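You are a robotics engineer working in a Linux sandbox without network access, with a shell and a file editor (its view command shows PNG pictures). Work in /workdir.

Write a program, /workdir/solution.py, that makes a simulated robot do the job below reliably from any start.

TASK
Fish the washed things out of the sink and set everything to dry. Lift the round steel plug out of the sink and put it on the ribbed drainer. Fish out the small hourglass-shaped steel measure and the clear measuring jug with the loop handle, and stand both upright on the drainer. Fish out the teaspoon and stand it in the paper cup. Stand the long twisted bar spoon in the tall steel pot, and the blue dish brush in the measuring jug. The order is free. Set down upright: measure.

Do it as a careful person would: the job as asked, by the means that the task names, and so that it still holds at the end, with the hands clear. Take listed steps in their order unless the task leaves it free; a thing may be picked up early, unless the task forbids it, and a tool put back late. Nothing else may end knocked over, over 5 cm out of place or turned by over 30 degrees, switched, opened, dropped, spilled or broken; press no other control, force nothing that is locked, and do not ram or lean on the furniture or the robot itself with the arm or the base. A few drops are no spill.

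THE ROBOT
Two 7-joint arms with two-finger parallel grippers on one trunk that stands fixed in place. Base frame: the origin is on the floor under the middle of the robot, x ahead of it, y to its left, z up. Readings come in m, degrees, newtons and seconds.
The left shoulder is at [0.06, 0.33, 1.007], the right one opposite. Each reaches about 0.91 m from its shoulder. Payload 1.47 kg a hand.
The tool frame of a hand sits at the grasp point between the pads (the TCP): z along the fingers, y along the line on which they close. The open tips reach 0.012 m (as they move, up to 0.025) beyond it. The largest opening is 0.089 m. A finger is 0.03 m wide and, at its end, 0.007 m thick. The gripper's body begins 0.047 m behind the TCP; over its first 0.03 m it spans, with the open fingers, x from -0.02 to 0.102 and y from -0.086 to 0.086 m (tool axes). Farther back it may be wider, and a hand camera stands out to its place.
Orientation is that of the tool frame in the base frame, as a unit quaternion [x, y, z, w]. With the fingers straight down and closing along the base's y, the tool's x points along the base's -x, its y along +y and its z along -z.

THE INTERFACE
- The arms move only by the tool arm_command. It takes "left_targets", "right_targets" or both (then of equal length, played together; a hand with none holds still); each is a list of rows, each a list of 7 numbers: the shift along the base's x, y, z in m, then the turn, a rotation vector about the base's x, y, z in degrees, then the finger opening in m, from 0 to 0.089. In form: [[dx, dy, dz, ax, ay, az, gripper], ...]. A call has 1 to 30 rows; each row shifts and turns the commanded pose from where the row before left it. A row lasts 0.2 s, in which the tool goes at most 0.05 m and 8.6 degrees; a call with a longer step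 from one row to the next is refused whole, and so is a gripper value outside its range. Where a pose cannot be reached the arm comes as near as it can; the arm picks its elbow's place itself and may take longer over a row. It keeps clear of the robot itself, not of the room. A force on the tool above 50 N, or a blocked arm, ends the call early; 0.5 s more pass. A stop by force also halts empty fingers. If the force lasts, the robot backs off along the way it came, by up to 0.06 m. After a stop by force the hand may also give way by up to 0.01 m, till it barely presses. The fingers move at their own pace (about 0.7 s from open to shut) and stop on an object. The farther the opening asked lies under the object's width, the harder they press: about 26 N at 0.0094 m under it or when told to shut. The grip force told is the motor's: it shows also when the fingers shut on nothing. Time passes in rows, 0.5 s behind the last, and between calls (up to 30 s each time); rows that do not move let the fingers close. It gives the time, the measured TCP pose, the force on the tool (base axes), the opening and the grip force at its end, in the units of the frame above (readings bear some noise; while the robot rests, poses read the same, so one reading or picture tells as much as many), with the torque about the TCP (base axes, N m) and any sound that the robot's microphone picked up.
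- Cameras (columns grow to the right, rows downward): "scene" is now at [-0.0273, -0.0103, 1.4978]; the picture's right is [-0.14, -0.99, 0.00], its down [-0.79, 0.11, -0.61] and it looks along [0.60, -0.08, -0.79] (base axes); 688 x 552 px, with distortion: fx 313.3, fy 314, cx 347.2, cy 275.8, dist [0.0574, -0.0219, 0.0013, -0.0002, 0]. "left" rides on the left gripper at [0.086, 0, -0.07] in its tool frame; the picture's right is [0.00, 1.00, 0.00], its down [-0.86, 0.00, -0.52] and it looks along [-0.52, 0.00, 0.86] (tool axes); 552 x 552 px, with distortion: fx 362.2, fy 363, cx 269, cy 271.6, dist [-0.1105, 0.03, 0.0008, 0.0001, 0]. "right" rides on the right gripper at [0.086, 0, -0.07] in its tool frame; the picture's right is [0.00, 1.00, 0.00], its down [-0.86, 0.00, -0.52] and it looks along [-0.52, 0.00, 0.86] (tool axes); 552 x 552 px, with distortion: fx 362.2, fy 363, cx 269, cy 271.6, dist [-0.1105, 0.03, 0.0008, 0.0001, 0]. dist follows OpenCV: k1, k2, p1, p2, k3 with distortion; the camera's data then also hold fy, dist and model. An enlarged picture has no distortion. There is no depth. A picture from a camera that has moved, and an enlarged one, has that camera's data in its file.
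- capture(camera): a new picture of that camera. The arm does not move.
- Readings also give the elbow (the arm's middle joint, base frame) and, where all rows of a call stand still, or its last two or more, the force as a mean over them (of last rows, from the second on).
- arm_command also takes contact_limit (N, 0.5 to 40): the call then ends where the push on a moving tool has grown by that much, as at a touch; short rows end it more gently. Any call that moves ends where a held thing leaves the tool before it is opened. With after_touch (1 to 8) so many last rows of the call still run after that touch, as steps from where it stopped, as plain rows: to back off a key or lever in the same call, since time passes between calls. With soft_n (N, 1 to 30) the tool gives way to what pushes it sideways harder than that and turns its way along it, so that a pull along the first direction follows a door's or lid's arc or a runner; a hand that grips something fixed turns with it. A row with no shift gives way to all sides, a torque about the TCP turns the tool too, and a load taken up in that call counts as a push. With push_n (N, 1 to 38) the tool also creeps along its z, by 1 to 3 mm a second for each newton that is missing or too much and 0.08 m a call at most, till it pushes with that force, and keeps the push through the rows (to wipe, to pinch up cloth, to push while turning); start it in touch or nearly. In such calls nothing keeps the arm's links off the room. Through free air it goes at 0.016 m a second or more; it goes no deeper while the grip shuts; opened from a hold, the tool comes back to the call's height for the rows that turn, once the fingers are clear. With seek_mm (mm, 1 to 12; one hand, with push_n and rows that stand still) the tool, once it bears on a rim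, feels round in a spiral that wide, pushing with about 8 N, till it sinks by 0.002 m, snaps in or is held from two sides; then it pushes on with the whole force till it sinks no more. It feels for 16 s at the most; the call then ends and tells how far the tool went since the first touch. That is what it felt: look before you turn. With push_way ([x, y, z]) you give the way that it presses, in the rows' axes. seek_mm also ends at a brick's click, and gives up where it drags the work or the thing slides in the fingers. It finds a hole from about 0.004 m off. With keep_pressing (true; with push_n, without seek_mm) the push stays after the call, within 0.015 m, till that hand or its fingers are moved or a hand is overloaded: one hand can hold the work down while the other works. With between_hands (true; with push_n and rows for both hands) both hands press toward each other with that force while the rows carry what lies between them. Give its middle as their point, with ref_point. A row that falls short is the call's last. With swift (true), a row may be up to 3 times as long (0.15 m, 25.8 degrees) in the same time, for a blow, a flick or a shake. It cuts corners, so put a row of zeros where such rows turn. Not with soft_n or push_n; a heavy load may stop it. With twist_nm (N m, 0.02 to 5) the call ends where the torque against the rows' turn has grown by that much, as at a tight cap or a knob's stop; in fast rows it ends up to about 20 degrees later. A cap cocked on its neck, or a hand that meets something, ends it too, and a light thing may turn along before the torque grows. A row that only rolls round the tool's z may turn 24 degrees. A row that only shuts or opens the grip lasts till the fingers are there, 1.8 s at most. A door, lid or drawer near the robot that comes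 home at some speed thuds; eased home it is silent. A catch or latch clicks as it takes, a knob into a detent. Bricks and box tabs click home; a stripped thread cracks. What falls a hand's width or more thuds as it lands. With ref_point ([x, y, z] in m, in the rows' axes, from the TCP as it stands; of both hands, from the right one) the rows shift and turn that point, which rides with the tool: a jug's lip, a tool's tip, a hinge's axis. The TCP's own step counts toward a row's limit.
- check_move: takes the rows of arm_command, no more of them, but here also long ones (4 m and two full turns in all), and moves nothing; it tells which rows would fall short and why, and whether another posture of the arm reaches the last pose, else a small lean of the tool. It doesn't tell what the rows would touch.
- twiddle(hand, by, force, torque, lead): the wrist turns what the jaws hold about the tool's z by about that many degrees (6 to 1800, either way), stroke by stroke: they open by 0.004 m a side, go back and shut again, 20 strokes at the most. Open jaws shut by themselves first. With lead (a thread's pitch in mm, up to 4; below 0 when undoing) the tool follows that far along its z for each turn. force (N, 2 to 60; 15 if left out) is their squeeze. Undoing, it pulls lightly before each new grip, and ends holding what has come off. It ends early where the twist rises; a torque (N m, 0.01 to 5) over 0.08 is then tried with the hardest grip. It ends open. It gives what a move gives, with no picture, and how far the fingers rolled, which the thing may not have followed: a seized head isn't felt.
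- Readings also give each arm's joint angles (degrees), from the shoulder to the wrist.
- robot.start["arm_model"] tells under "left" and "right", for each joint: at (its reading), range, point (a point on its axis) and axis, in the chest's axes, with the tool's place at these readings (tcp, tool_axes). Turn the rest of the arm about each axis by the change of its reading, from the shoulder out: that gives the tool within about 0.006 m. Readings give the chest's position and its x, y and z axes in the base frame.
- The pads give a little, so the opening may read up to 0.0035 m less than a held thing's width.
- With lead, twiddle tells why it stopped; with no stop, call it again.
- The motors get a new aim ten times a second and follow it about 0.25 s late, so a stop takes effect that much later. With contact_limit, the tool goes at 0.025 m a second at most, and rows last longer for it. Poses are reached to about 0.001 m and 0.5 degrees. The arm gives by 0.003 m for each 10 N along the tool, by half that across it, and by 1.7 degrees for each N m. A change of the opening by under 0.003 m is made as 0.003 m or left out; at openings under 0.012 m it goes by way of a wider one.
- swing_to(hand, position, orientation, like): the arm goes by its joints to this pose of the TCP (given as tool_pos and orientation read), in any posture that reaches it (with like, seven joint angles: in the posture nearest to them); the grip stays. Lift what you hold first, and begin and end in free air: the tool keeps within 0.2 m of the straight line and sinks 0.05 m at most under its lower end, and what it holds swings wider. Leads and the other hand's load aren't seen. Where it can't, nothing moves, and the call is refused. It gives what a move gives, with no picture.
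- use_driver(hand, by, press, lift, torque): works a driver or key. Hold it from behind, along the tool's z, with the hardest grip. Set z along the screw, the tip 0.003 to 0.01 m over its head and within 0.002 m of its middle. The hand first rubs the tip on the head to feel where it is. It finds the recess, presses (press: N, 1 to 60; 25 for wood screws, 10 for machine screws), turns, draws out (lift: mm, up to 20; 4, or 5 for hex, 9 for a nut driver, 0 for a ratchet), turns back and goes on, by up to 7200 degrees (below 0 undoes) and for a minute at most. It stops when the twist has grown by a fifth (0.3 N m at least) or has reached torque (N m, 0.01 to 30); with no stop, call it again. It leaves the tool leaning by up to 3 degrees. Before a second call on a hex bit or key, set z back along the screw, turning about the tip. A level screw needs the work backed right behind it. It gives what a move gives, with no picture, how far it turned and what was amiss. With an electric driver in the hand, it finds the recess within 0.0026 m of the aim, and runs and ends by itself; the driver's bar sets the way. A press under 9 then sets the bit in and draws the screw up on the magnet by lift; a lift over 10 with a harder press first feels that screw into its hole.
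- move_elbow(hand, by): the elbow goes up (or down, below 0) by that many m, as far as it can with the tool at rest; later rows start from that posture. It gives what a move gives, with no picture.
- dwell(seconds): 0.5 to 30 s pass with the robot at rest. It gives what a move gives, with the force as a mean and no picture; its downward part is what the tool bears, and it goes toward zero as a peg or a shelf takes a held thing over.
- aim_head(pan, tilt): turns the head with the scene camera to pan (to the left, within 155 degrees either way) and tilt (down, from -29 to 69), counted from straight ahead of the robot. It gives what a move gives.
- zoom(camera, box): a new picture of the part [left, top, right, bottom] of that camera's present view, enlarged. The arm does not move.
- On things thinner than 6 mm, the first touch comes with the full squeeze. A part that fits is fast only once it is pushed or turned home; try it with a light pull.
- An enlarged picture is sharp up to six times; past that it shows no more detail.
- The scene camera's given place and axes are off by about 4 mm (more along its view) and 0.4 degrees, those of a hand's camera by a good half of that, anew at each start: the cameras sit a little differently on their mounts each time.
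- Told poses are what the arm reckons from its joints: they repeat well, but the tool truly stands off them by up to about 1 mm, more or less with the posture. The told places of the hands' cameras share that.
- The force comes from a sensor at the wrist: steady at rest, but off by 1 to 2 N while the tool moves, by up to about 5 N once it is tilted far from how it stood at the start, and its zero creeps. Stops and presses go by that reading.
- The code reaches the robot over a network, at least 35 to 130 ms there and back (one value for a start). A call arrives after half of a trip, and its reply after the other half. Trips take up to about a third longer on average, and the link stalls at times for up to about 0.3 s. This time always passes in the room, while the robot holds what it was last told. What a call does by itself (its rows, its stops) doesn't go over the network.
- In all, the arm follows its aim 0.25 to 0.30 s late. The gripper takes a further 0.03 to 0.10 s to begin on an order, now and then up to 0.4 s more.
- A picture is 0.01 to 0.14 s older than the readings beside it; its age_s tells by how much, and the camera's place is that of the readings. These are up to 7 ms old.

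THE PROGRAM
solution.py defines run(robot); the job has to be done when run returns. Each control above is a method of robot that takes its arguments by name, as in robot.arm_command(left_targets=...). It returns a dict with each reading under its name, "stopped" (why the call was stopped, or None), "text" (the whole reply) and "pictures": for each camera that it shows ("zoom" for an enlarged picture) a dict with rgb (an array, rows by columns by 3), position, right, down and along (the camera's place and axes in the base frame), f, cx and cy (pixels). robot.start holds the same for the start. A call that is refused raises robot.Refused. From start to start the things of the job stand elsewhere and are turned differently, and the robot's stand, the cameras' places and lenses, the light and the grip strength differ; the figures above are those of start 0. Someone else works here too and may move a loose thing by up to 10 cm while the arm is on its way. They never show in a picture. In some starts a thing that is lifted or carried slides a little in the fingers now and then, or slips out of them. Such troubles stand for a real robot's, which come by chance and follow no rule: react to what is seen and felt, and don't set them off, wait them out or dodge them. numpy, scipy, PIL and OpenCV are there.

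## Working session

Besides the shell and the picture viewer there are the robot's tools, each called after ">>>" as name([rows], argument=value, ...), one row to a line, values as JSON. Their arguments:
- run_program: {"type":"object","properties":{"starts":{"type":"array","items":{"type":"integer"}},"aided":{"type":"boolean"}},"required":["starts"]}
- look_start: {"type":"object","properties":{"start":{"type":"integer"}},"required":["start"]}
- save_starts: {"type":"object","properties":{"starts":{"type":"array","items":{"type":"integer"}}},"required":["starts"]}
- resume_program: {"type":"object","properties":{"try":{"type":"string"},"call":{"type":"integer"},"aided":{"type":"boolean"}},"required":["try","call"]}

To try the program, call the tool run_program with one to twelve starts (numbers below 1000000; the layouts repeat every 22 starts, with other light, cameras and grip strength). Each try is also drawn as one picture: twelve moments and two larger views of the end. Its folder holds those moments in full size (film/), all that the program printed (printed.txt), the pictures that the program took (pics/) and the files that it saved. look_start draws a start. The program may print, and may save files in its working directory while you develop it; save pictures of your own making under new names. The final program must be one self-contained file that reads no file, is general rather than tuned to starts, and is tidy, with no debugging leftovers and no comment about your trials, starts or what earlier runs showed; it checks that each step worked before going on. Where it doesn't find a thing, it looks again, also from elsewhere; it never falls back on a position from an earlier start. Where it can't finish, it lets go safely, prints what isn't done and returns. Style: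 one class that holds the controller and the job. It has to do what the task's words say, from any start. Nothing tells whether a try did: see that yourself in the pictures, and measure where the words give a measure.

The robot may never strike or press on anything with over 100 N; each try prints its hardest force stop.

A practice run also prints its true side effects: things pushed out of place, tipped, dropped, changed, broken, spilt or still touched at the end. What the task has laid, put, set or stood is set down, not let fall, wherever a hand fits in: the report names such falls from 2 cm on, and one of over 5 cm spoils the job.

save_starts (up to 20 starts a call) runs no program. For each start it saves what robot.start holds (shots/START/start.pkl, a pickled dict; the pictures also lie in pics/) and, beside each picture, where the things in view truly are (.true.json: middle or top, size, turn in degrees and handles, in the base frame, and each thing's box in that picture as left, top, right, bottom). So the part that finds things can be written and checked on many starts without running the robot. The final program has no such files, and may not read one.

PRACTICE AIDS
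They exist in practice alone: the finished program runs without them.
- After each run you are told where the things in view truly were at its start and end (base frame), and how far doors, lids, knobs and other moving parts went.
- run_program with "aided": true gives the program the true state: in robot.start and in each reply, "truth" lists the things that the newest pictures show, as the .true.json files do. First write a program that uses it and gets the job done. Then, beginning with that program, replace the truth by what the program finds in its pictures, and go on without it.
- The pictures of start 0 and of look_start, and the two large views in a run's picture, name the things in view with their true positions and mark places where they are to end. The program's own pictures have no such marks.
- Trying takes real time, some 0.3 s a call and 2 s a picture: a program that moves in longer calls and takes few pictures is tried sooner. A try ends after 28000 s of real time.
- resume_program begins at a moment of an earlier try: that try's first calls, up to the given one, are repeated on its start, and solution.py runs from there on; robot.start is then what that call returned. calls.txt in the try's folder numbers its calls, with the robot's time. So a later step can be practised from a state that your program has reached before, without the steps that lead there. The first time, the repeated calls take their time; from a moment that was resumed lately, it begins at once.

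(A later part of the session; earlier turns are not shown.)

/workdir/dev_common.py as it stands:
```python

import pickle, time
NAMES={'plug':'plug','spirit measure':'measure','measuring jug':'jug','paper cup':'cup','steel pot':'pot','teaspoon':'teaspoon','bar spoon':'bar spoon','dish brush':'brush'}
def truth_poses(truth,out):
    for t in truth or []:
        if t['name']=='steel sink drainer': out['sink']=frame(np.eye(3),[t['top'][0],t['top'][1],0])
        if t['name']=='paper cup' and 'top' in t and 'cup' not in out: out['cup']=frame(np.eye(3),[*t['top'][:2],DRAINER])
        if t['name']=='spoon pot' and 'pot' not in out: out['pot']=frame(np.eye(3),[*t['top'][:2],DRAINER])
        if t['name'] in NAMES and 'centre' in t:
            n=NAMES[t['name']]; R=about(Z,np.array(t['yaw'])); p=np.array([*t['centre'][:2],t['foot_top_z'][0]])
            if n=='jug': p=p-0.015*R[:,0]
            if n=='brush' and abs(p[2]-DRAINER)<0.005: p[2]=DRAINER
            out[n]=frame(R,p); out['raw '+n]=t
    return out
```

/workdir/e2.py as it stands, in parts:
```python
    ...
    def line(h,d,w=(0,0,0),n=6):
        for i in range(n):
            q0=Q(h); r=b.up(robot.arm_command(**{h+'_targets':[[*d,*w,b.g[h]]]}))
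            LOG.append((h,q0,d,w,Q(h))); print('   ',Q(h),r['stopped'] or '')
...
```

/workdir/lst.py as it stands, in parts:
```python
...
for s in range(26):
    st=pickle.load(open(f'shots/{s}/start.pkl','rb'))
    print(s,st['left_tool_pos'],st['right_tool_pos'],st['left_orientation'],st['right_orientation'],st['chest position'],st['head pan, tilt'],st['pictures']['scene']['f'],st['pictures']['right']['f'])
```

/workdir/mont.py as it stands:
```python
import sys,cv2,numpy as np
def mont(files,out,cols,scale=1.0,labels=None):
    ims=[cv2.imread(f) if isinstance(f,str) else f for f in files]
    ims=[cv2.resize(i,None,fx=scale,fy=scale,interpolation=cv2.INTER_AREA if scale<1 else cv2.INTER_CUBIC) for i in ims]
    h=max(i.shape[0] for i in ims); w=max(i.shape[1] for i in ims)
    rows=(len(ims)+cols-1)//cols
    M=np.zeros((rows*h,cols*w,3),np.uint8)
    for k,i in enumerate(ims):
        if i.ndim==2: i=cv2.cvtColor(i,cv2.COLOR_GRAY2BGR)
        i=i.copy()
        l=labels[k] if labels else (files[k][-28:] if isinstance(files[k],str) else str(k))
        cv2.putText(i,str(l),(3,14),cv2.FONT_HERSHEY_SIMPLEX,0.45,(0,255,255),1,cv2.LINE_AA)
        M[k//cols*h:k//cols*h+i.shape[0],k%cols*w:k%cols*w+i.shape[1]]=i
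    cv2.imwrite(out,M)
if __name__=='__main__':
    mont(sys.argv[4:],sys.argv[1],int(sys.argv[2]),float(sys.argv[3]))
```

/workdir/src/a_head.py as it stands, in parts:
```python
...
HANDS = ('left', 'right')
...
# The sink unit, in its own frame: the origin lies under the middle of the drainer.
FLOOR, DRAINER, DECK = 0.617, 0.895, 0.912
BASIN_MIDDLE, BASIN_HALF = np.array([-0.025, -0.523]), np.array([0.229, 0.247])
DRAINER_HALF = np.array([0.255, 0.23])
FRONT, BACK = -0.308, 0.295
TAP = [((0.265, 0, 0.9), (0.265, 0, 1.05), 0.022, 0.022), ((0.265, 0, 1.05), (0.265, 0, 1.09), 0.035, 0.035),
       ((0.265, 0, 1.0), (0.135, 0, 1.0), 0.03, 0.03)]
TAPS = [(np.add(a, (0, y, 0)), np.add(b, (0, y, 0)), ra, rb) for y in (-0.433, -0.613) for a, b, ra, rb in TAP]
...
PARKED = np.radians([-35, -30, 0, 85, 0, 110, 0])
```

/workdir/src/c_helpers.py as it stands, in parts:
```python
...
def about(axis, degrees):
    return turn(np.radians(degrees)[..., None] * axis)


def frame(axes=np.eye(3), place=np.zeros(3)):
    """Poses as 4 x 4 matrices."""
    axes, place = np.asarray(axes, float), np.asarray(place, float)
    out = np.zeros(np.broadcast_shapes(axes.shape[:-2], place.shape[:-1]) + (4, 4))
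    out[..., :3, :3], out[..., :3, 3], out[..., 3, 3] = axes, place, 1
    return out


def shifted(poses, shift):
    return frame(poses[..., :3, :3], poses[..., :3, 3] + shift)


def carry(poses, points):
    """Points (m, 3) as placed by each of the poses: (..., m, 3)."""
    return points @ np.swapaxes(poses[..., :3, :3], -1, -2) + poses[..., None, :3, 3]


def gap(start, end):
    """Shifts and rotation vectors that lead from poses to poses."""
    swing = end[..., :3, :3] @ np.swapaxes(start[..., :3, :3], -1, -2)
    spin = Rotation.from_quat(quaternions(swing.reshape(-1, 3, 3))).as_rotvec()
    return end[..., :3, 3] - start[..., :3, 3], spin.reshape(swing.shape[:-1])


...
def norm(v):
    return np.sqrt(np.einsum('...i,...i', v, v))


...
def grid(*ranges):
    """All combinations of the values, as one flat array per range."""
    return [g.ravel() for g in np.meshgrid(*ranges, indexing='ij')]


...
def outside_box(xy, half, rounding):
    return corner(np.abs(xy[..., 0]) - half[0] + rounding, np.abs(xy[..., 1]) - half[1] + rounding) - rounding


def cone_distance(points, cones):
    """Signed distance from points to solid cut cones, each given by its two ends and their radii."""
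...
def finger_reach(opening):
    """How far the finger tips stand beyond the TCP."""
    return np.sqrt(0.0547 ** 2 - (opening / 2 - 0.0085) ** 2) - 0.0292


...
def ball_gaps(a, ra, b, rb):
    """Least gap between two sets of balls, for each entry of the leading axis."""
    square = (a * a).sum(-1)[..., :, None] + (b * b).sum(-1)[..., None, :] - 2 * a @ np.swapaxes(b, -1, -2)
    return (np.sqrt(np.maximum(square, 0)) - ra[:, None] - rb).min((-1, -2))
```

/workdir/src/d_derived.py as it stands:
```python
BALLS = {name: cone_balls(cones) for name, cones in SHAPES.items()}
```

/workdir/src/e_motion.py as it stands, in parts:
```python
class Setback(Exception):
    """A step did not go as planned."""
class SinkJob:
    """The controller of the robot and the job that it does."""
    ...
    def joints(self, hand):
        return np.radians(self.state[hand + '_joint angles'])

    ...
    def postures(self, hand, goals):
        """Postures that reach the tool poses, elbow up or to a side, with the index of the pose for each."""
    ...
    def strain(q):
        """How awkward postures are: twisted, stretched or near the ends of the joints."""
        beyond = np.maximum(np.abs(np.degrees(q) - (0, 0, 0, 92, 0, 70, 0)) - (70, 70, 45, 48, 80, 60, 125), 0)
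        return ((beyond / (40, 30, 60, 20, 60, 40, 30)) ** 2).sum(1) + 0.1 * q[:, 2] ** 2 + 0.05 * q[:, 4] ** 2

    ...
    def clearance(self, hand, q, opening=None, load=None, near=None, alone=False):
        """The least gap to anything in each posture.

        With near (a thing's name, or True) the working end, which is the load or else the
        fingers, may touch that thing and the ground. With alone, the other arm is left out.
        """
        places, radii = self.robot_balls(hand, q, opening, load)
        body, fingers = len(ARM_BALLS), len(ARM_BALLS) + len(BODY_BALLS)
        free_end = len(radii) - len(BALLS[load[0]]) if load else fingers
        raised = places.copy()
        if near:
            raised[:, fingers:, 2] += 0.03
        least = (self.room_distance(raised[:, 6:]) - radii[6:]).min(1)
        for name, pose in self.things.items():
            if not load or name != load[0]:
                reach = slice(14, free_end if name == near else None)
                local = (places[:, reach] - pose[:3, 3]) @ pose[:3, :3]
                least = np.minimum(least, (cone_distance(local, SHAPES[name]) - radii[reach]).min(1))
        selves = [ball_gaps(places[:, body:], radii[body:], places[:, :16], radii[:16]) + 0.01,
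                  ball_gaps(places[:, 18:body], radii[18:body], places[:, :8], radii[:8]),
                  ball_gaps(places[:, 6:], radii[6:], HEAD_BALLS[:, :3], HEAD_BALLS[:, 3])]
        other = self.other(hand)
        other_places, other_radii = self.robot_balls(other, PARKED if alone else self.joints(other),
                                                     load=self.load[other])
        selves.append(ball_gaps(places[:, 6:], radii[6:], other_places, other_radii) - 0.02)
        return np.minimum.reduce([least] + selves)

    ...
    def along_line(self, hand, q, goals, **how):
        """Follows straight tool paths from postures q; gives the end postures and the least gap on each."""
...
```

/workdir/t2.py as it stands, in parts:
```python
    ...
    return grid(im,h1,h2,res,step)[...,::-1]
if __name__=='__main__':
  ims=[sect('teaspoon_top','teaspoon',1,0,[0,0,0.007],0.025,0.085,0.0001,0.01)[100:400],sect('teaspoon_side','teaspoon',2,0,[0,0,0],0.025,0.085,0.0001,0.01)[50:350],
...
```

View /workdir/v/a.png

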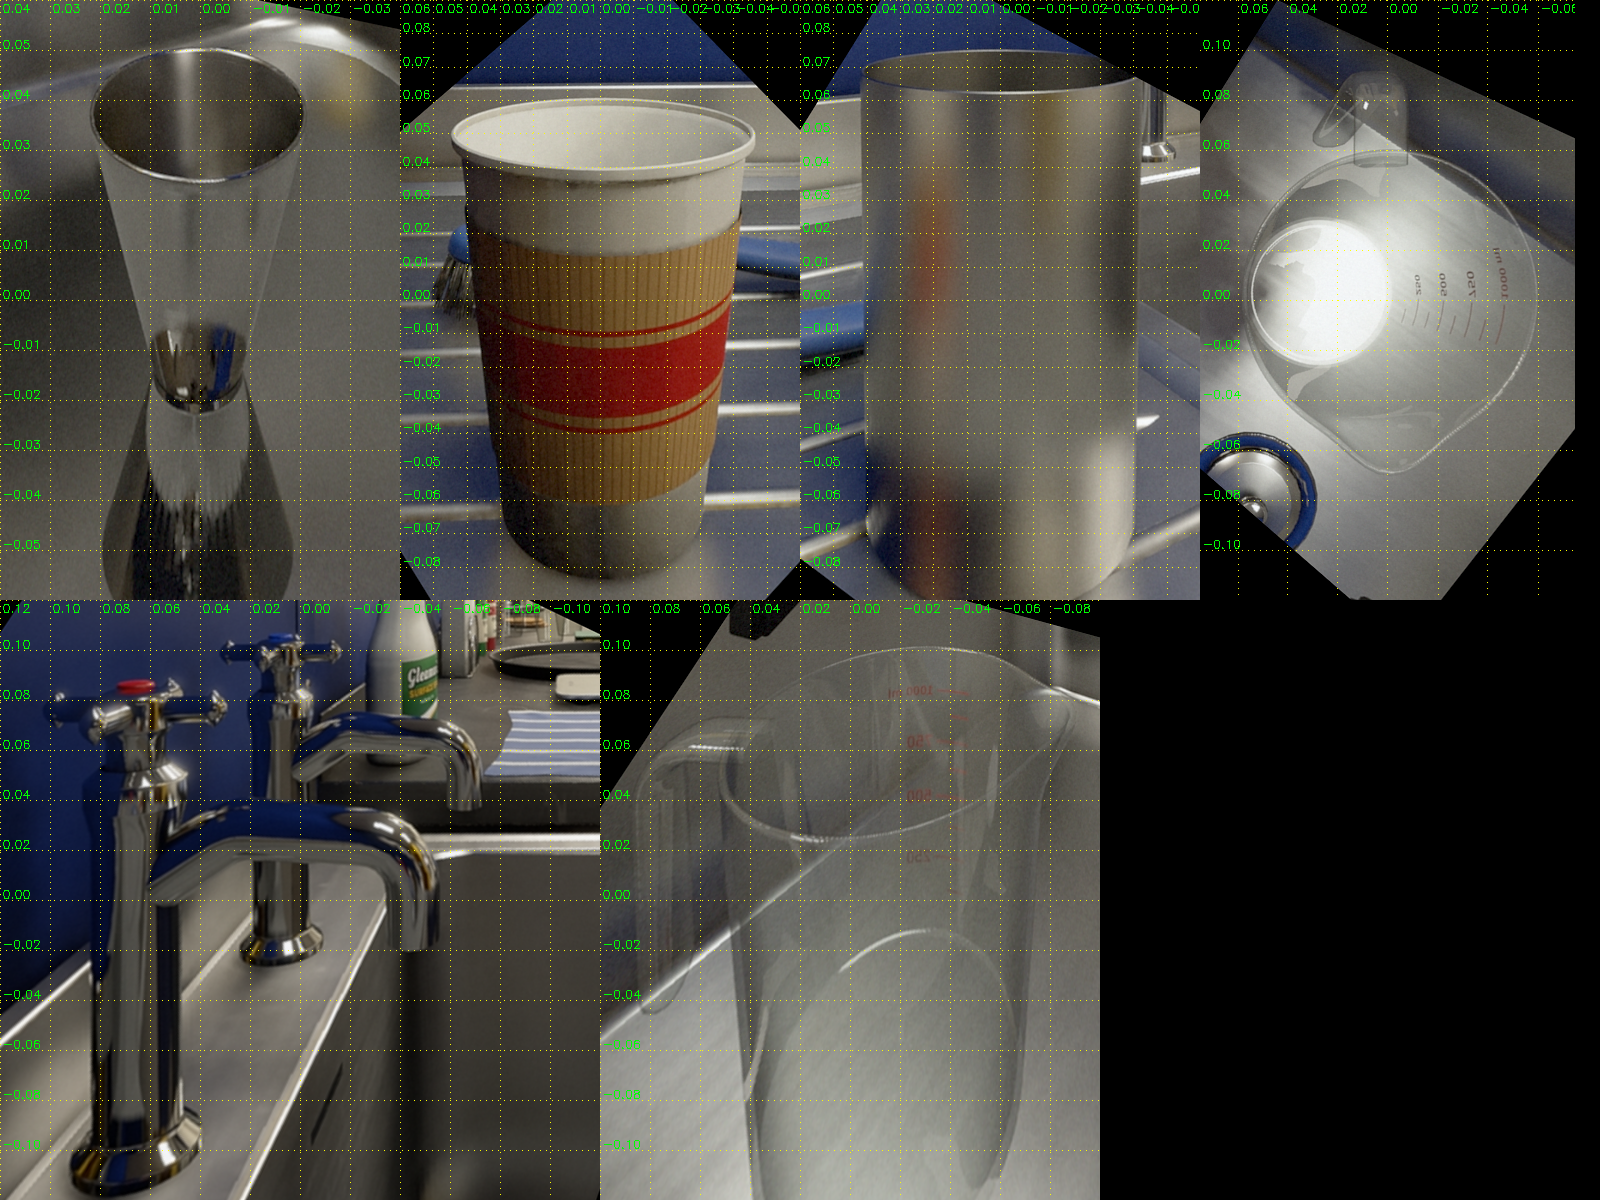

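```bash
cd /workdir
python3 - <<'E'
import re
p='src/a_head.py'; s=open(p).read()
s=s.replace("0.617, 0.895, 0.912","0.617, 0.895, 0.906")
s=s.replace("""((0.265, 0, 0.9), (0.265, 0, 1.05), 0.022, 0.022), ((0.265, 0, 1.05), (0.265, 0, 1.09), 0.035, 0.035),
       ((0.265, 0, 1.0), (0.135, 0, 1.0), 0.03, 0.03)]""","""((0.265, 0, 0.9), (0.265, 0, 1.06), 0.025, 0.025), ((0.265, 0, 1.06), (0.265, 0, 1.095), 0.04, 0.04),
       ((0.265, 0, 1.02), (0.145, 0, 1.02), 0.022, 0.022), ((0.157, 0, 0.975), (0.157, 0, 1.02), 0.015, 0.015)]""")
open(p,'w').write(s)
p='src/e_motion.py'; s=open(p).read()
s=s.replace("""                least = np.minimum(least, (cone_distance(local, SHAPES[name]) - radii[reach]).min(1))
""","""                distance = cone_distance(local, SHAPES[name])
                if name in HOLLOWS:
                    distance = np.maximum(distance, -cone_distance(local, HOLLOWS[name]))
                least = np.minimum(least, (distance - radii[reach]).min(1))
""")
open(p,'w').write(s)
E
cat > src/b_shapes.py <<'E'

# The things as cut cones (two ends, two radii). Each stands or lies on z = 0; x points to its bowl, head or handle.
SHAPES = {
    'plug': [((0, 0, 0), (0, 0, 0.011), 0.034, 0.034), ((0, 0, 0.011), (0, 0, 0.027), 0.009, 0.009)],
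    'measure': [((0, 0, 0), (0, 0, 0.036), 0.0185, 0.009), ((0, 0, 0.036), (0, 0, 0.088), 0.009, 0.0213)],
    'jug': [((0, 0, 0), (0, 0, 0.145), 0.048, 0.057), ((0.092, 0, 0.035), (0.09, 0, 0.122), 0.011, 0.011),
            ((0.06, 0, 0.125), (0.085, 0, 0.125), 0.009, 0.009), ((-0.052, 0, 0.115), (-0.06, 0, 0.138), 0.004, 0.01)],
    'cup': [((0, 0, 0), (0, 0, 0.112), 0.03, 0.044)],
    'pot': [((0, 0, 0), (0, 0, 0.13), 0.041, 0.041)],
    'teaspoon': [((-0.066, 0, 0.002), (0.025, 0, 0.011), 0.0045, 0.003),
                 ((0.037, 0, 0.008), (0.057, 0, 0.008), 0.012, 0.012)],
    'bar spoon': [((-0.128, 0, 0.0035), (0.11, 0, 0.0035), 0.003, 0.003),
                  ((0.118, 0, 0.0035), (0.135, 0, 0.0035), 0.011, 0.011),
                  ((-0.138, 0, 0.0035), (-0.132, 0, 0.0035), 0.008, 0.008)],
    'brush': [((-0.112, 0, 0.007), (-0.05, 0, 0.013), 0.01, 0.011), ((-0.05, 0, 0.013), (0.05, 0, 0.032), 0.011, 0.008),
              ((0.05, 0, 0.032), (0.085, 0, 0.031), 0.008, 0.009), ((0.1, 0, 0), (0.101, 0, 0.035), 0.025, 0.021)],
}
HOLLOWS = {'jug': [((0, 0, 0.004), (0, 0, 0.29), 0.045, 0.0635)],
           'cup': [((0, 0, 0.005), (0, 0, 0.224), 0.029, 0.054)],
           'pot': [((0, 0, 0.004), (0, 0, 0.26), 0.039, 0.039)]}
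HOLDER = {'teaspoon': 'cup', 'bar spoon': 'pot', 'brush': 'jug'}
ORDER = ('jug', 'measure', 'plug', 'teaspoon', 'brush', 'bar spoon')
# Where along its x a long thing may be gripped, and how wide the fingers open for it.
HANDLES = {'teaspoon': (-0.045, -0.035), 'bar spoon': (-0.045, -0.07), 'brush': (-0.07, -0.085)}
APPROACH_OPENING = {'jug': 0.04, 'measure': 0.075, 'plug': 0.05, 'teaspoon': 0.032, 'bar spoon': 0.032, 'brush': 0.05}
GRIP_WIDTH = {'jug': 0.003, 'measure': 0.042, 'plug': 0.018, 'teaspoon': 0.008, 'bar spoon': 0.005, 'brush': 0.022}
E
cat > src/h_plan.py <<'E'

    # ---------------------------------------------------------------- planning

    def ground(self, place):
        """Height of the surface under a place."""
        local = (place - self.sink[:3, 3]) @ self.sink[:3, :3]
        return FLOOR if outside_box(local[:2] - BASIN_MIDDLE, BASIN_HALF, 0.05) < 0.01 else DRAINER

    @staticmethod
    def low_grips(axes, spots, level, width):
        """Tool poses that put the lowest corner of the shut fingers on a level, with the pads round the spots."""
        reach = finger_reach(width)
        corners = np.array([(x, y, reach - 0.002) for x in (-0.013, 0.013) for y in np.array([-1, 1]) * (width / 2 + 0.005)])
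        side = -0.011 * np.clip(axes[:, 2, 0] / 0.25, -1, 1)
        places = spots - axes[:, :, 0] * side[:, None] - axes[:, :, 2] * (reach - 0.004)
        places[:, 2] = level + 0.002 - (corners @ axes[:, 2].T).min(0)
        return frame(axes, places)

    def grips(self, name, pose, any_way=False):
        """Tool poses that grip a thing, and what speaks against each."""
        down, place = np.diag([1.0, -1, -1]), pose[:3, 3]
        if name in HOLDER:
            along = (-0.035, -0.015, 0.005) if any_way and name == 'teaspoon' else HANDLES[name]
            rolls = (0, -12, 12, -24, 24, -34, 34) if any_way else (0, -10, 10)
            tilts = (-30, -15, 0, 15, 30) if any_way else (0, 15, 30, 42)
            x, tilt, roll, flip = grid(along, tilts, rolls, (0, 180))
            heading = about(Z, np.degrees(np.arctan2(pose[1, 0], pose[0, 0])))
            axes = heading @ about(X, roll) @ about(Y, -tilt) @ down @ about(Z, flip)
            spots = carry(pose, np.stack([x, 0 * x, 0 * x + SHAPES[name][0][0][2]], 1))
            level = self.ground(place) + (0.002 if name == 'brush' else 0)
            price = (roll / 12) ** 2 + (np.abs(tilt) / 45 if any_way else ((tilt - 30) / 40) ** 2)
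            return self.low_grips(axes, spots, level, GRIP_WIDTH[name]), price + 20 * np.abs(x - along[0])
        if name == 'jug':
            round_rim, tilt, flip = grid([a * s for a in (45, 65, 90, 110, 130) for s in (-1, 1)],
                                         (0, -20, 20, -35, 35), (0, 180))
            at_rim = pose @ frame(about(Z, round_rim)) @ frame(about(Z, np.array(-90.0)), (0.056, 0, 0.145))
            grips = at_rim @ frame(about(X, np.array(-3.6)) @ about(Y, tilt) @ down @ about(Z, flip)) @ frame(place=(0, 0, 0.002))
            return grips, (tilt / 35) ** 2 + 0.3 * ((np.abs(round_rim) - 80) / 45) ** 2
        heading, tilt = grid(range(0, 360, 30), (0, -15, 15, -30, 30, -42, 42))
        axes = about(Z, heading) @ about(Y, tilt) @ down
        if name == 'plug':
            return self.low_grips(axes, np.tile(place, (len(axes), 1)), place[2] + 0.012, 0.018), (tilt / 25) ** 2
        return frame(axes, place + 0.088 * Z - 0.002 * axes[:, :, 2]), (tilt / 35) ** 2

    @staticmethod
    def tightness(room):
        return 1.5 * (np.maximum(0.03 - room, 0) / 0.02) ** 2 + np.where(room < 0.005, np.inf, 0)

    def picks(self, name, hands, any_way=False):
        """Ways to take a thing, best first: cost, hand, posture before the approach, and the grip."""
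        pose, opening = self.things[name], APPROACH_OPENING[name]
        grips, price = self.grips(name, pose, any_way)
        options = []
        for hand in hands:
            q, index = self.postures(hand, grips)
            if not len(q):
                continue
            room = self.clearance(hand, q, opening, near=name, alone=True)
            cost = price[index] + self.strain(q)
            best = [i for i in np.argsort(cost + self.tightness(room))[:60] if room[i] >= 0.005]
            if not best:
                continue
            q, index, room, cost = q[best], index[best], room[best], cost[best]
            there = grips[index]
            before, on_way = self.along_line(hand, q, shifted(there, -0.09 * there[:, :3, 2]), opening=opening,
                                             near=name, alone=True)
            _, on_lift = self.along_line(hand, q, shifted(there, 0.05 * Z), opening=GRIP_WIDTH[name], near=name, alone=True)
            waiting = self.clearance(hand, before, opening, alone=True)
            cost += self.tightness(np.minimum.reduce([room, on_way, on_lift, waiting])) + 0.5 * self.strain(before)
            for i in np.argsort(cost):
                if np.isfinite(cost[i]) and index[i] not in index[cost < cost[i]]:
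                    options.append((cost[i], hand, before[i], np.linalg.inv(pose) @ there[i]))
        return sorted(options, key=lambda option: option[0])

    def resting_places(self, name, hand, attitude):
        """Poses for a thing on free parts of the drainer, keeping its attitude, and what speaks against each."""
        x, y, heading = grid(np.arange(-0.2, 0.21, 0.025), np.arange(-0.175, 0.18, 0.025), range(0, 360, 30))
        poses = self.sink @ frame(about(Z, heading), np.stack([x, y, 0 * x + DRAINER], 1)) @ attitude
        balls = BALLS[name]
        places = carry(poses, balls[:, :3])
        inside = (-outside_box(((places - self.sink[:3, 3]) @ self.sink[:3, :3])[..., :2], DRAINER_HALF, 0.02)
                  - balls[:, 3]).min(1)
        price = np.where(inside < 0.025, np.inf, 20 * np.maximum(0.05 - inside, 0))
        for other, pose in self.things.items():
            if other != name and pose[2, 3] > DRAINER - 0.05:
                theirs = carry(pose, BALLS[other][:, :3])
                apart = ball_gaps(places[..., :2], balls[:, 3], theirs[:, :2], BALLS[other][:, 3])
                pending = other not in self.done and (other in HOLDER or other in HOLLOWS)
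                price += np.where(apart < 0.025, np.inf, (np.maximum((0.13 if pending else 0.09) - apart, 0) / 0.06) ** 2)
        reach = norm(poses[:, :2, 3] - self.arms[hand]['point'][0, :2])
        price += (np.maximum(reach - 0.58, 0) / 0.1) ** 2
        best = np.argsort(price + 0.3 * self.random.random(len(price)))[:260]
        best = best[np.isfinite(price[best])]
        return poses[best], price[best]

    def leaning_places(self, name):
        """Poses for a long thing in its holder, foot to one side and shaft near the rim on the other."""
        holder = HOLDER[name]
        (_, _, bottom), _, narrow, _ = HOLLOWS[holder][0]
        (_, _, top), wide = SHAPES[holder][0][1], SHAPES[holder][0][3] - 0.003
        balls = BALLS[name]
        bearing, spin, play = grid(range(0, 360, 30), range(0, 360, 45), (0.007, 0.014))
        lean = np.full(len(spin), 20.0)
        for _ in range(4):
            axes = about(Y, 90 + lean) @ about(X, spin)
            places = balls[:, :3] @ axes.transpose(0, 2, 1)
            rise = bottom - (places[..., 2] - balls[:, 3]).min(1)
            height = places[..., 2] + rise[:, None]
            foot, at_rim = height < 0.05, np.exp(-((height - top) / 0.02) ** 2)
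            middle = (places[..., 1] * foot).sum(1) / foot.sum(1)
            radius = narrow + (wide - narrow) * height / top - play[:, None] - balls[:, 3]
            chord = np.sqrt(np.maximum(radius ** 2 - (places[..., 1] - middle[:, None]) ** 2, 0))
            shift = np.where(foot, -chord - places[..., 0], -1).max(1)
            spare = ((chord - places[..., 0] - shift[:, None]) * at_rim).sum(1) / at_rim.sum(1)
            lean = lean + np.degrees(spare / top) * 0.8
        poses = frame(about(Z, bearing), self.things[holder][:3, 3]) @ frame(axes, np.stack([shift, -middle, rise], 1))
        return poses, 60 * (play - 0.007)

    def puts(self, name, hand, grip, aside=False):
        """Ways to put a gripped thing where it belongs (or aside on the drainer), best first.

        Each gives its cost, the posture above the place, and the thing's pose there and at the place.
        """
        load, width = (name, np.linalg.inv(grip)), GRIP_WIDTH[name]
        if name in HOLDER and not aside:
            (poses, price), near = self.leaning_places(name), HOLDER[name]
            holder = self.things[near][:3, 3]
            lowest = carry(poses, BALLS[name][np.argmax(BALLS[name][:, 0]), None, :3])[:, 0]
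            rise = (holder - lowest) * (0.7, 0.7, 0) + (SHAPES[near][0][1][2] + 0.03) * Z
        else:
            pose = self.things[name]
            attitude = frame(pose[:3, :3], (0, 0, pose[2, 3] - self.ground(pose[:3, 3]))) if aside else frame()
            (poses, price), near = self.resting_places(name, hand, attitude), True
            rise = np.tile(0.06 * Z, (len(poses), 1))
        if not len(poses):
            return []
        tools = poses @ grip
        q, index = self.postures(hand, tools)
        if not len(q):
            return []
        room = self.clearance(hand, q, width + 0.012, load, near, alone=True)
        cost = price[index] + self.strain(q)
        best = [i for i in np.argsort(cost + self.tightness(room))[:40] if room[i] >= 0.005]
        if not best:
            return []
        q, index, room, cost = q[best], index[best], room[best], cost[best]
        there = tools[index]
        above, on_way = self.along_line(hand, q, shifted(there, rise[index]), opening=width, load=load, near=near, alone=True)
        _, leaving = self.along_line(hand, q, self.way_out(name, there), opening=width + 0.016, near=name, alone=True)
        waiting = self.clearance(hand, above, width, load, alone=True)
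        cost += self.tightness(np.minimum.reduce([room, on_way, leaving, waiting + 0.005])) + 0.5 * self.strain(above)
        return [(cost[i], above[i], shifted(poses[index[i]], rise[index[i]]), poses[index[i]])
                for i in np.argsort(cost) if np.isfinite(cost[i])]

    @staticmethod
    def way_out(name, tools):
        return shifted(tools, -0.07 * tools[..., :3, 2] + (0.015 if name in HOLDER else 0) * Z)

    def plan(self, name):
        """The best way to take a thing so that it can be put in its place, or else laid ready on the drainer.

        Gives the hand, the posture before the approach, the grip, and whether it is only laid aside.
        """
        best = (np.inf,)
        for aside in (False, True) if name in HOLDER else (False,):
            extra = 6 * aside
            for hand in HANDS:
                tried = []
                for cost, _, before, grip in self.picks(name, [hand], aside):
                    if cost + extra >= best[0] or len(tried) == 6:
                        break
                    if all(norm(gap(grip, other)[1]) > 0.3 for other in tried):
                        tried.append(grip)
                        puts = self.puts(name, hand, grip, aside)
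                        if puts and cost + extra + puts[0][0] < best[0]:
                            best = (cost + extra + puts[0][0], hand, before, grip, aside)
        if len(best) == 1:
            raise Setback(f'no way to move the {name} as things stand')
        self.dbg = best[0]
        return best[1:]
E
cat > off_plan.py <<'E'
import sys,json,pickle,time,glob
exec(''.join(open(f).read() for f in sorted(glob.glob('src/[a-h]_*.py')))+open('dev_common.py').read())
np.set_printoptions(precision=3,suppress=True,linewidth=160)
class Fake:
    class Refused(Exception): pass
    def __init__(s,st): s.start=st
def truth(s):
    T={}
    for k in (s,s+22):
        for c in ('scene','left','right'):
            try: truth_poses(json.load(open(f'shots/{k}/pics/000_{c}.true.json'))['things'],T)
            except FileNotFoundError: pass
    if 'sink' not in T: T['sink']=frame(np.eye(3),{8:(0.631,0.32,0),14:(0.631,0.32,0)}[s])
    return T
if __name__=='__main__':
  for s in map(int,sys.argv[1:]):
    j=SinkJob(Fake(pickle.load(open(f'shots/{s}/start.pkl','rb')))); T=truth(s)
    j.sink=T['sink']; j.things={n:T[n] for n in SHAPES if n in T}
    for h in HANDS: j.state[h+'_joint angles']=np.degrees(PARKED)
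    todo=list(ORDER); out=[]
    while todo and len(out)<9:
        n=todo.pop(0); t=time.time()
        try:
            h,q,g,aside=j.plan(n); p=j.puts(n,h,g,aside)[0]
        except Setback as e: out.append(f'{n}: FAIL'); continue
        W=j.things[n]@g; tilt=np.degrees(np.arccos(-W[2,2])); tilt2=np.degrees(np.arccos(-(p[3]@g)[2,2]))
        ax=g[:3,2]
        out.append(f"{n[:4]}:{h[0]}{'*' if aside else ''} {j.dbg:.1f}/{p[0]:.1f} t{tilt:.0f}>{tilt2:.0f} {time.time()-t:.0f}s")
        j.things[n]=p[3]
        if aside: todo.insert(0,n)
        else:
            j.done.add(n)
            if n in HOLDER: j.done.add(HOLDER[n])
    print(s,' | '.join(out),flush=True)
E
export OMP_NUM_THREADS=1 OPENBLAS_NUM_THREADS=1; (python3 off_plan.py 0 1 2 3 4 5 6 7 8 9 10 > /tmp/a.txt 2>&1 & python3 off_plan.py 11 12 13 14 15 16 17 18 19 20 21 > /tmp/b.txt 2>&1; wait); cat /tmp/a.txt /tmp/b.txt
```

```text
0 jug:r 3.2/3.1 t4>4 3s | meas:r 3.6/3.4 t15>15 3s | plug: FAIL | teas:r* 12.4/4.7 t32>32 1s | teas:l 2.4/2.0 t42>34 1s | brus:l* 6.9/0.5 t15>15 1s | brus:l 1.4/0.1 t10>66 1s | bar :l 1.3/0.0 t31>37 1s
1 jug:l 3.0/3.0 t4>4 6s | meas:l 1.7/1.0 t30>30 4s | plug:l 5.3/2.4 t30>30 2s | teas:r* 17.9/6.2 t24>24 1s | teas:l* 11.1/3.4 t19>19 3s | teas:l* 10.4/3.4 t12>12 1s | teas:l* 10.4/3.4 t12>12 1s | teas:l* 10.4/3.4 t12>12 1s | teas:l* 10.4/3.4 t12>12 1s
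/workdir/off_plan.py:26: RuntimeWarning: invalid value encountered in arccos
  W=j.things[n]@g; tilt=np.degrees(np.arccos(-W[2,2])); tilt2=np.degrees(np.arccos(-(p[3]@g)[2,2]))
2 jug:l 1.5/1.1 t20>20 7s | meas:l 0.6/0.6 t0>0 7s | plug:l 2.3/2.1 t0>nan 5s | teas:r 3.0/2.5 t30>46 1s | brus:l 0.7/0.1 t0>66 1s | bar :r 0.1/0.0 t30>46 1s
3 jug:r 6.7/6.2 t20>20 3s | meas:l 2.3/0.5 t30>30 4s | plug:l 3.2/1.8 t15>15 2s | teas:l* 13.9/4.6 t19>19 1s | teas:l 2.9/2.5 t30>46 1s | brus:l 0.2/0.1 t30>36 1s | bar :l 0.4/0.0 t30>46 1s
4 jug:r 2.9/2.9 t4>4 3s | meas:r 7.2/5.4 t30>30 1s | plug:l 5.1/1.7 t30>30 2s | teas:r* 15.4/8.4 t12>12 1s | teas:l* 9.2/2.2 t0>0 2s | teas:l 3.9/2.6 t31>46 1s | brus:l 1.0/0.4 t15>51 1s | bar :l 1.1/0.0 t18>52 1s
5 jug:r 6.3/6.2 t4>4 3s | meas:r 6.3/6.1 t15>15 3s | plug: FAIL | teas:l* 10.3/0.8 t32>32 1s | teas:l 3.5/2.6 t31>46 1s | brus:l 0.1/0.1 t30>36 1s | bar :r 2.7/0.1 t43>63 1s
6 jug:l 2.8/2.8 t4>4 6s | meas:l 1.5/0.4 t30>30 2s | plug:l 3.4/3.4 t0>nan 4s | teas:l* 10.4/4.3 t0>0 3s | teas:l 4.7/2.6 t31>46 1s | brus:l 0.2/0.1 t30>36 1s | bar :r 0.9/0.0 t42>52 1s
7 jug: FAIL | measure: FAIL | plug:l 0.4/0.3 t0>0 3s | teas:r 2.5/2.5 t30>46 1s | brus:l 1.0/1.0 t30>61 1s | bar :r 1.1/0.0 t42>35 1s
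8 jug:l 2.9/1.7 t35>35 5s | meas:l 1.1/1.0 t15>15 6s | plug:l 6.3/2.7 t30>30 2s | teas:l* 12.3/5.4 t30>30 2s | teas:l 4.0/2.6 t31>46 1s | brus:l 0.6/0.4 t30>42 1s | bar :r 0.1/0.1 t30>63 1s
9 jug:r 4.5/4.4 t4>4 4s | meas:r 3.8/0.9 t30>30 1s | plug:r 2.0/2.0 t0>0 3s | teas:r 3.5/2.6 t31>46 1s | brus:l 0.5/0.4 t15>51 2s | bar :r 0.1/0.0 t30>37 1s
10 jug:l 1.7/1.3 t20>20 7s | meas:r 5.6/3.4 t42>42 2s | plug:l 5.4/1.8 t30>30 2s | teas:l* 10.4/3.4 t15>15 1s | teas:l* 9.8/3.1 t30>30 1s | teas:l* 9.8/3.1 t30>30 1s | teas:l* 9.8/3.1 t30>30 1s | teas:l* 9.8/3.1 t30>30 1s | teas:l* 9.8/3.1 t30>30 1s
11 jug: FAIL | meas:l 1.0/0.6 t15>15 3s | plug:l 5.9/1.7 t30>30 1s | teas:l* 11.9/3.9 t15>15 1s | teas:l* 11.2/4.0 t30>30 1s | teas:l* 11.2/4.0 t30>30 1s | teas:l* 11.2/4.0 t30>30 1s | teas:l* 11.2/4.0 t30>30 1s | teas:l* 11.2/4.0 t30>30 1s
12 jug: FAIL | meas:l 0.5/0.0 t15>15 3s | plug:r 1.6/1.5 t0>0 3s | teas:r 2.4/2.2 t42>34 2s | brus:l 1.3/1.0 t30>61 1s | bar :r 0.1/0.1 t30>63 1s
/workdir/off_plan.py:26: RuntimeWarning: invalid value encountered in arccos
  W=j.things[n]@g; tilt=np.degrees(np.arccos(-W[2,2])); tilt2=np.degrees(np.arccos(-(p[3]@g)[2,2]))
13 jug: FAIL | meas:l 0.1/0.1 t0>nan 3s | plug:l 3.2/0.8 t30>30 3s | teas:r* 12.2/3.7 t32>32 1s | teas:l 3.0/2.5 t30>46 2s | brus:r 1.6/0.8 t18>57 1s | bar :l 0.0/0.0 t30>37 1s
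14 jug:l 1.1/0.6 t20>20 4s | meas:l 1.8/0.7 t30>30 4s | plug:r 4.8/4.8 t0>0 2s | teas:r* 20.9/12.3 t32>32 1s | teas:l* 12.1/4.7 t15>15 2s | teas:l* 11.0/4.7 t15>15 1s | teas:l* 11.0/4.7 t15>15 1s | teas:l* 11.0/4.7 t15>15 1s | teas:l* 11.0/4.7 t15>15 1s
15 jug:r 4.7/4.7 t4>4 3s | meas:r 3.4/3.2 t15>15 2s | plug: FAIL | teas:r* 16.9/8.9 t32>32 1s | teas:r 2.5/2.2 t42>34 0s | brus:l 0.2/0.1 t30>36 1s | bar :l 0.7/0.0 t42>35 1s
16 jug:r 7.0/6.8 t4>4 3s | meas:l 3.1/1.0 t30>30 4s | plug: FAIL | teas:r* 14.2/7.4 t30>30 1s | teas:l 3.5/2.6 t31>46 1s | brus:l 0.2/0.1 t30>36 1s | bar :l 0.7/0.0 t30>37 1s
17 jug:r 5.8/5.8 t4>4 3s | meas:r 5.0/4.3 t15>15 3s | plug:r 6.7/6.7 t0>0 2s | teas:r* 18.2/4.9 t28>28 1s | teas:l 2.5/2.5 t30>46 1s | brus:l 0.7/0.1 t0>66 1s | bar :l 0.4/0.0 t30>37 1s
18 jug:r 7.2/7.1 t4>4 3s | meas:l 0.9/0.7 t15>15 6s | plug:r 2.7/2.7 t0>0 2s | teas:l* 20.1/3.3 t34>34 1s | teas:l* 8.6/2.2 tnan>nan 2s | teas:l* 8.5/2.3 t0>0 1s | teas:l* 8.7/2.3 t15>15 1s | teas:l* 8.7/2.3 t15>15 1s | teas:l* 8.7/2.3 t15>15 1s
19 jug:r 1.3/1.3 t4>4 3s | meas:l 1.9/1.6 t15>15 4s | plug:l 6.1/3.1 t30>30 2s | teas:l* 9.8/2.6 t15>15 1s | teas:l 2.8/2.5 t30>46 1s | brus:l 1.4/0.1 t10>66 1s | bar :l 1.3/0.0 t18>52 1s
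20 jug:r 4.8/4.4 t20>20 3s | meas:l 4.1/1.3 t30>30 1s | plug:r 3.2/3.2 t0>0 3s | teas:l* 11.6/3.0 t0>0 2s | teas:r 2.8/2.8 t30>46 1s | brus:l 1.2/0.8 t15>97 1s | bar :l 0.2/0.0 t15>52 1s
21 jug:r 3.0/3.0 t4>4 4s | meas:l 0.8/0.6 t15>15 7s | plug: FAIL | teas:r 4.1/2.9 t31>46 1s | brus:l 0.7/0.1 t0>66 1s | bar :r 1.2/0.1 t18>52 1s
```

```bash
cd /workdir; cat > draw.py <<'E'
from off_plan import *
from mont import mont
def draw(sink,things,extra={},sc=330):
    im=np.full((int(0.95*sc),int(1.3*sc),3),255,np.uint8); D=sink[:3,3]
    f=lambda p:(int((D[1]+0.38-p[1])*sc),int((0.97-p[0])*sc))
    cv2.rectangle(im,f(D+[0.255,0.23,0]),f(D-[0.255,0.23,0]),(150,150,150)); c=D[:2]+BASIN_MIDDLE
    cv2.rectangle(im,f(c+BASIN_HALF),f(c-BASIN_HALF),(150,150,150))
    col={'plug':(0,0,0),'measure':(200,0,200),'jug':(0,160,0),'cup':(0,0,255),'pot':(90,90,90),'teaspoon':(0,140,255),'bar spoon':(0,90,140),'brush':(255,0,0)}
    for T,th in ((things,2),(extra,1)):
      for n,P in T.items():
        for a,b,ra,rb in SHAPES[n]:
            A,B=carry(P,np.array([a,b],float)); cv2.circle(im,f(A),int(ra*sc),col[n],th); cv2.circle(im,f(B),int(rb*sc),col[n],th); cv2.line(im,f(A),f(B),col[n],th)
    for y in (0.33,-0.33): cv2.circle(im,f([0.06,y]),8,(0,0,0),-1); cv2.circle(im,f([0.06,y]),int(0.65*sc),(220,200,200),1)
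    return im
if __name__=='__main__':
    ims=[]
    for s in range(22):
        T=truth(s); ims.append(draw(T['sink'],{n:T[n] for n in SHAPES if n in T})); cv2.putText(ims[-1],str(s),(5,40),0,0.8,(0,0,0),2)
    mont(ims,'v/a.png',4,labels=['']*22)
E
python3 draw.py
```

```text
(no output)
```

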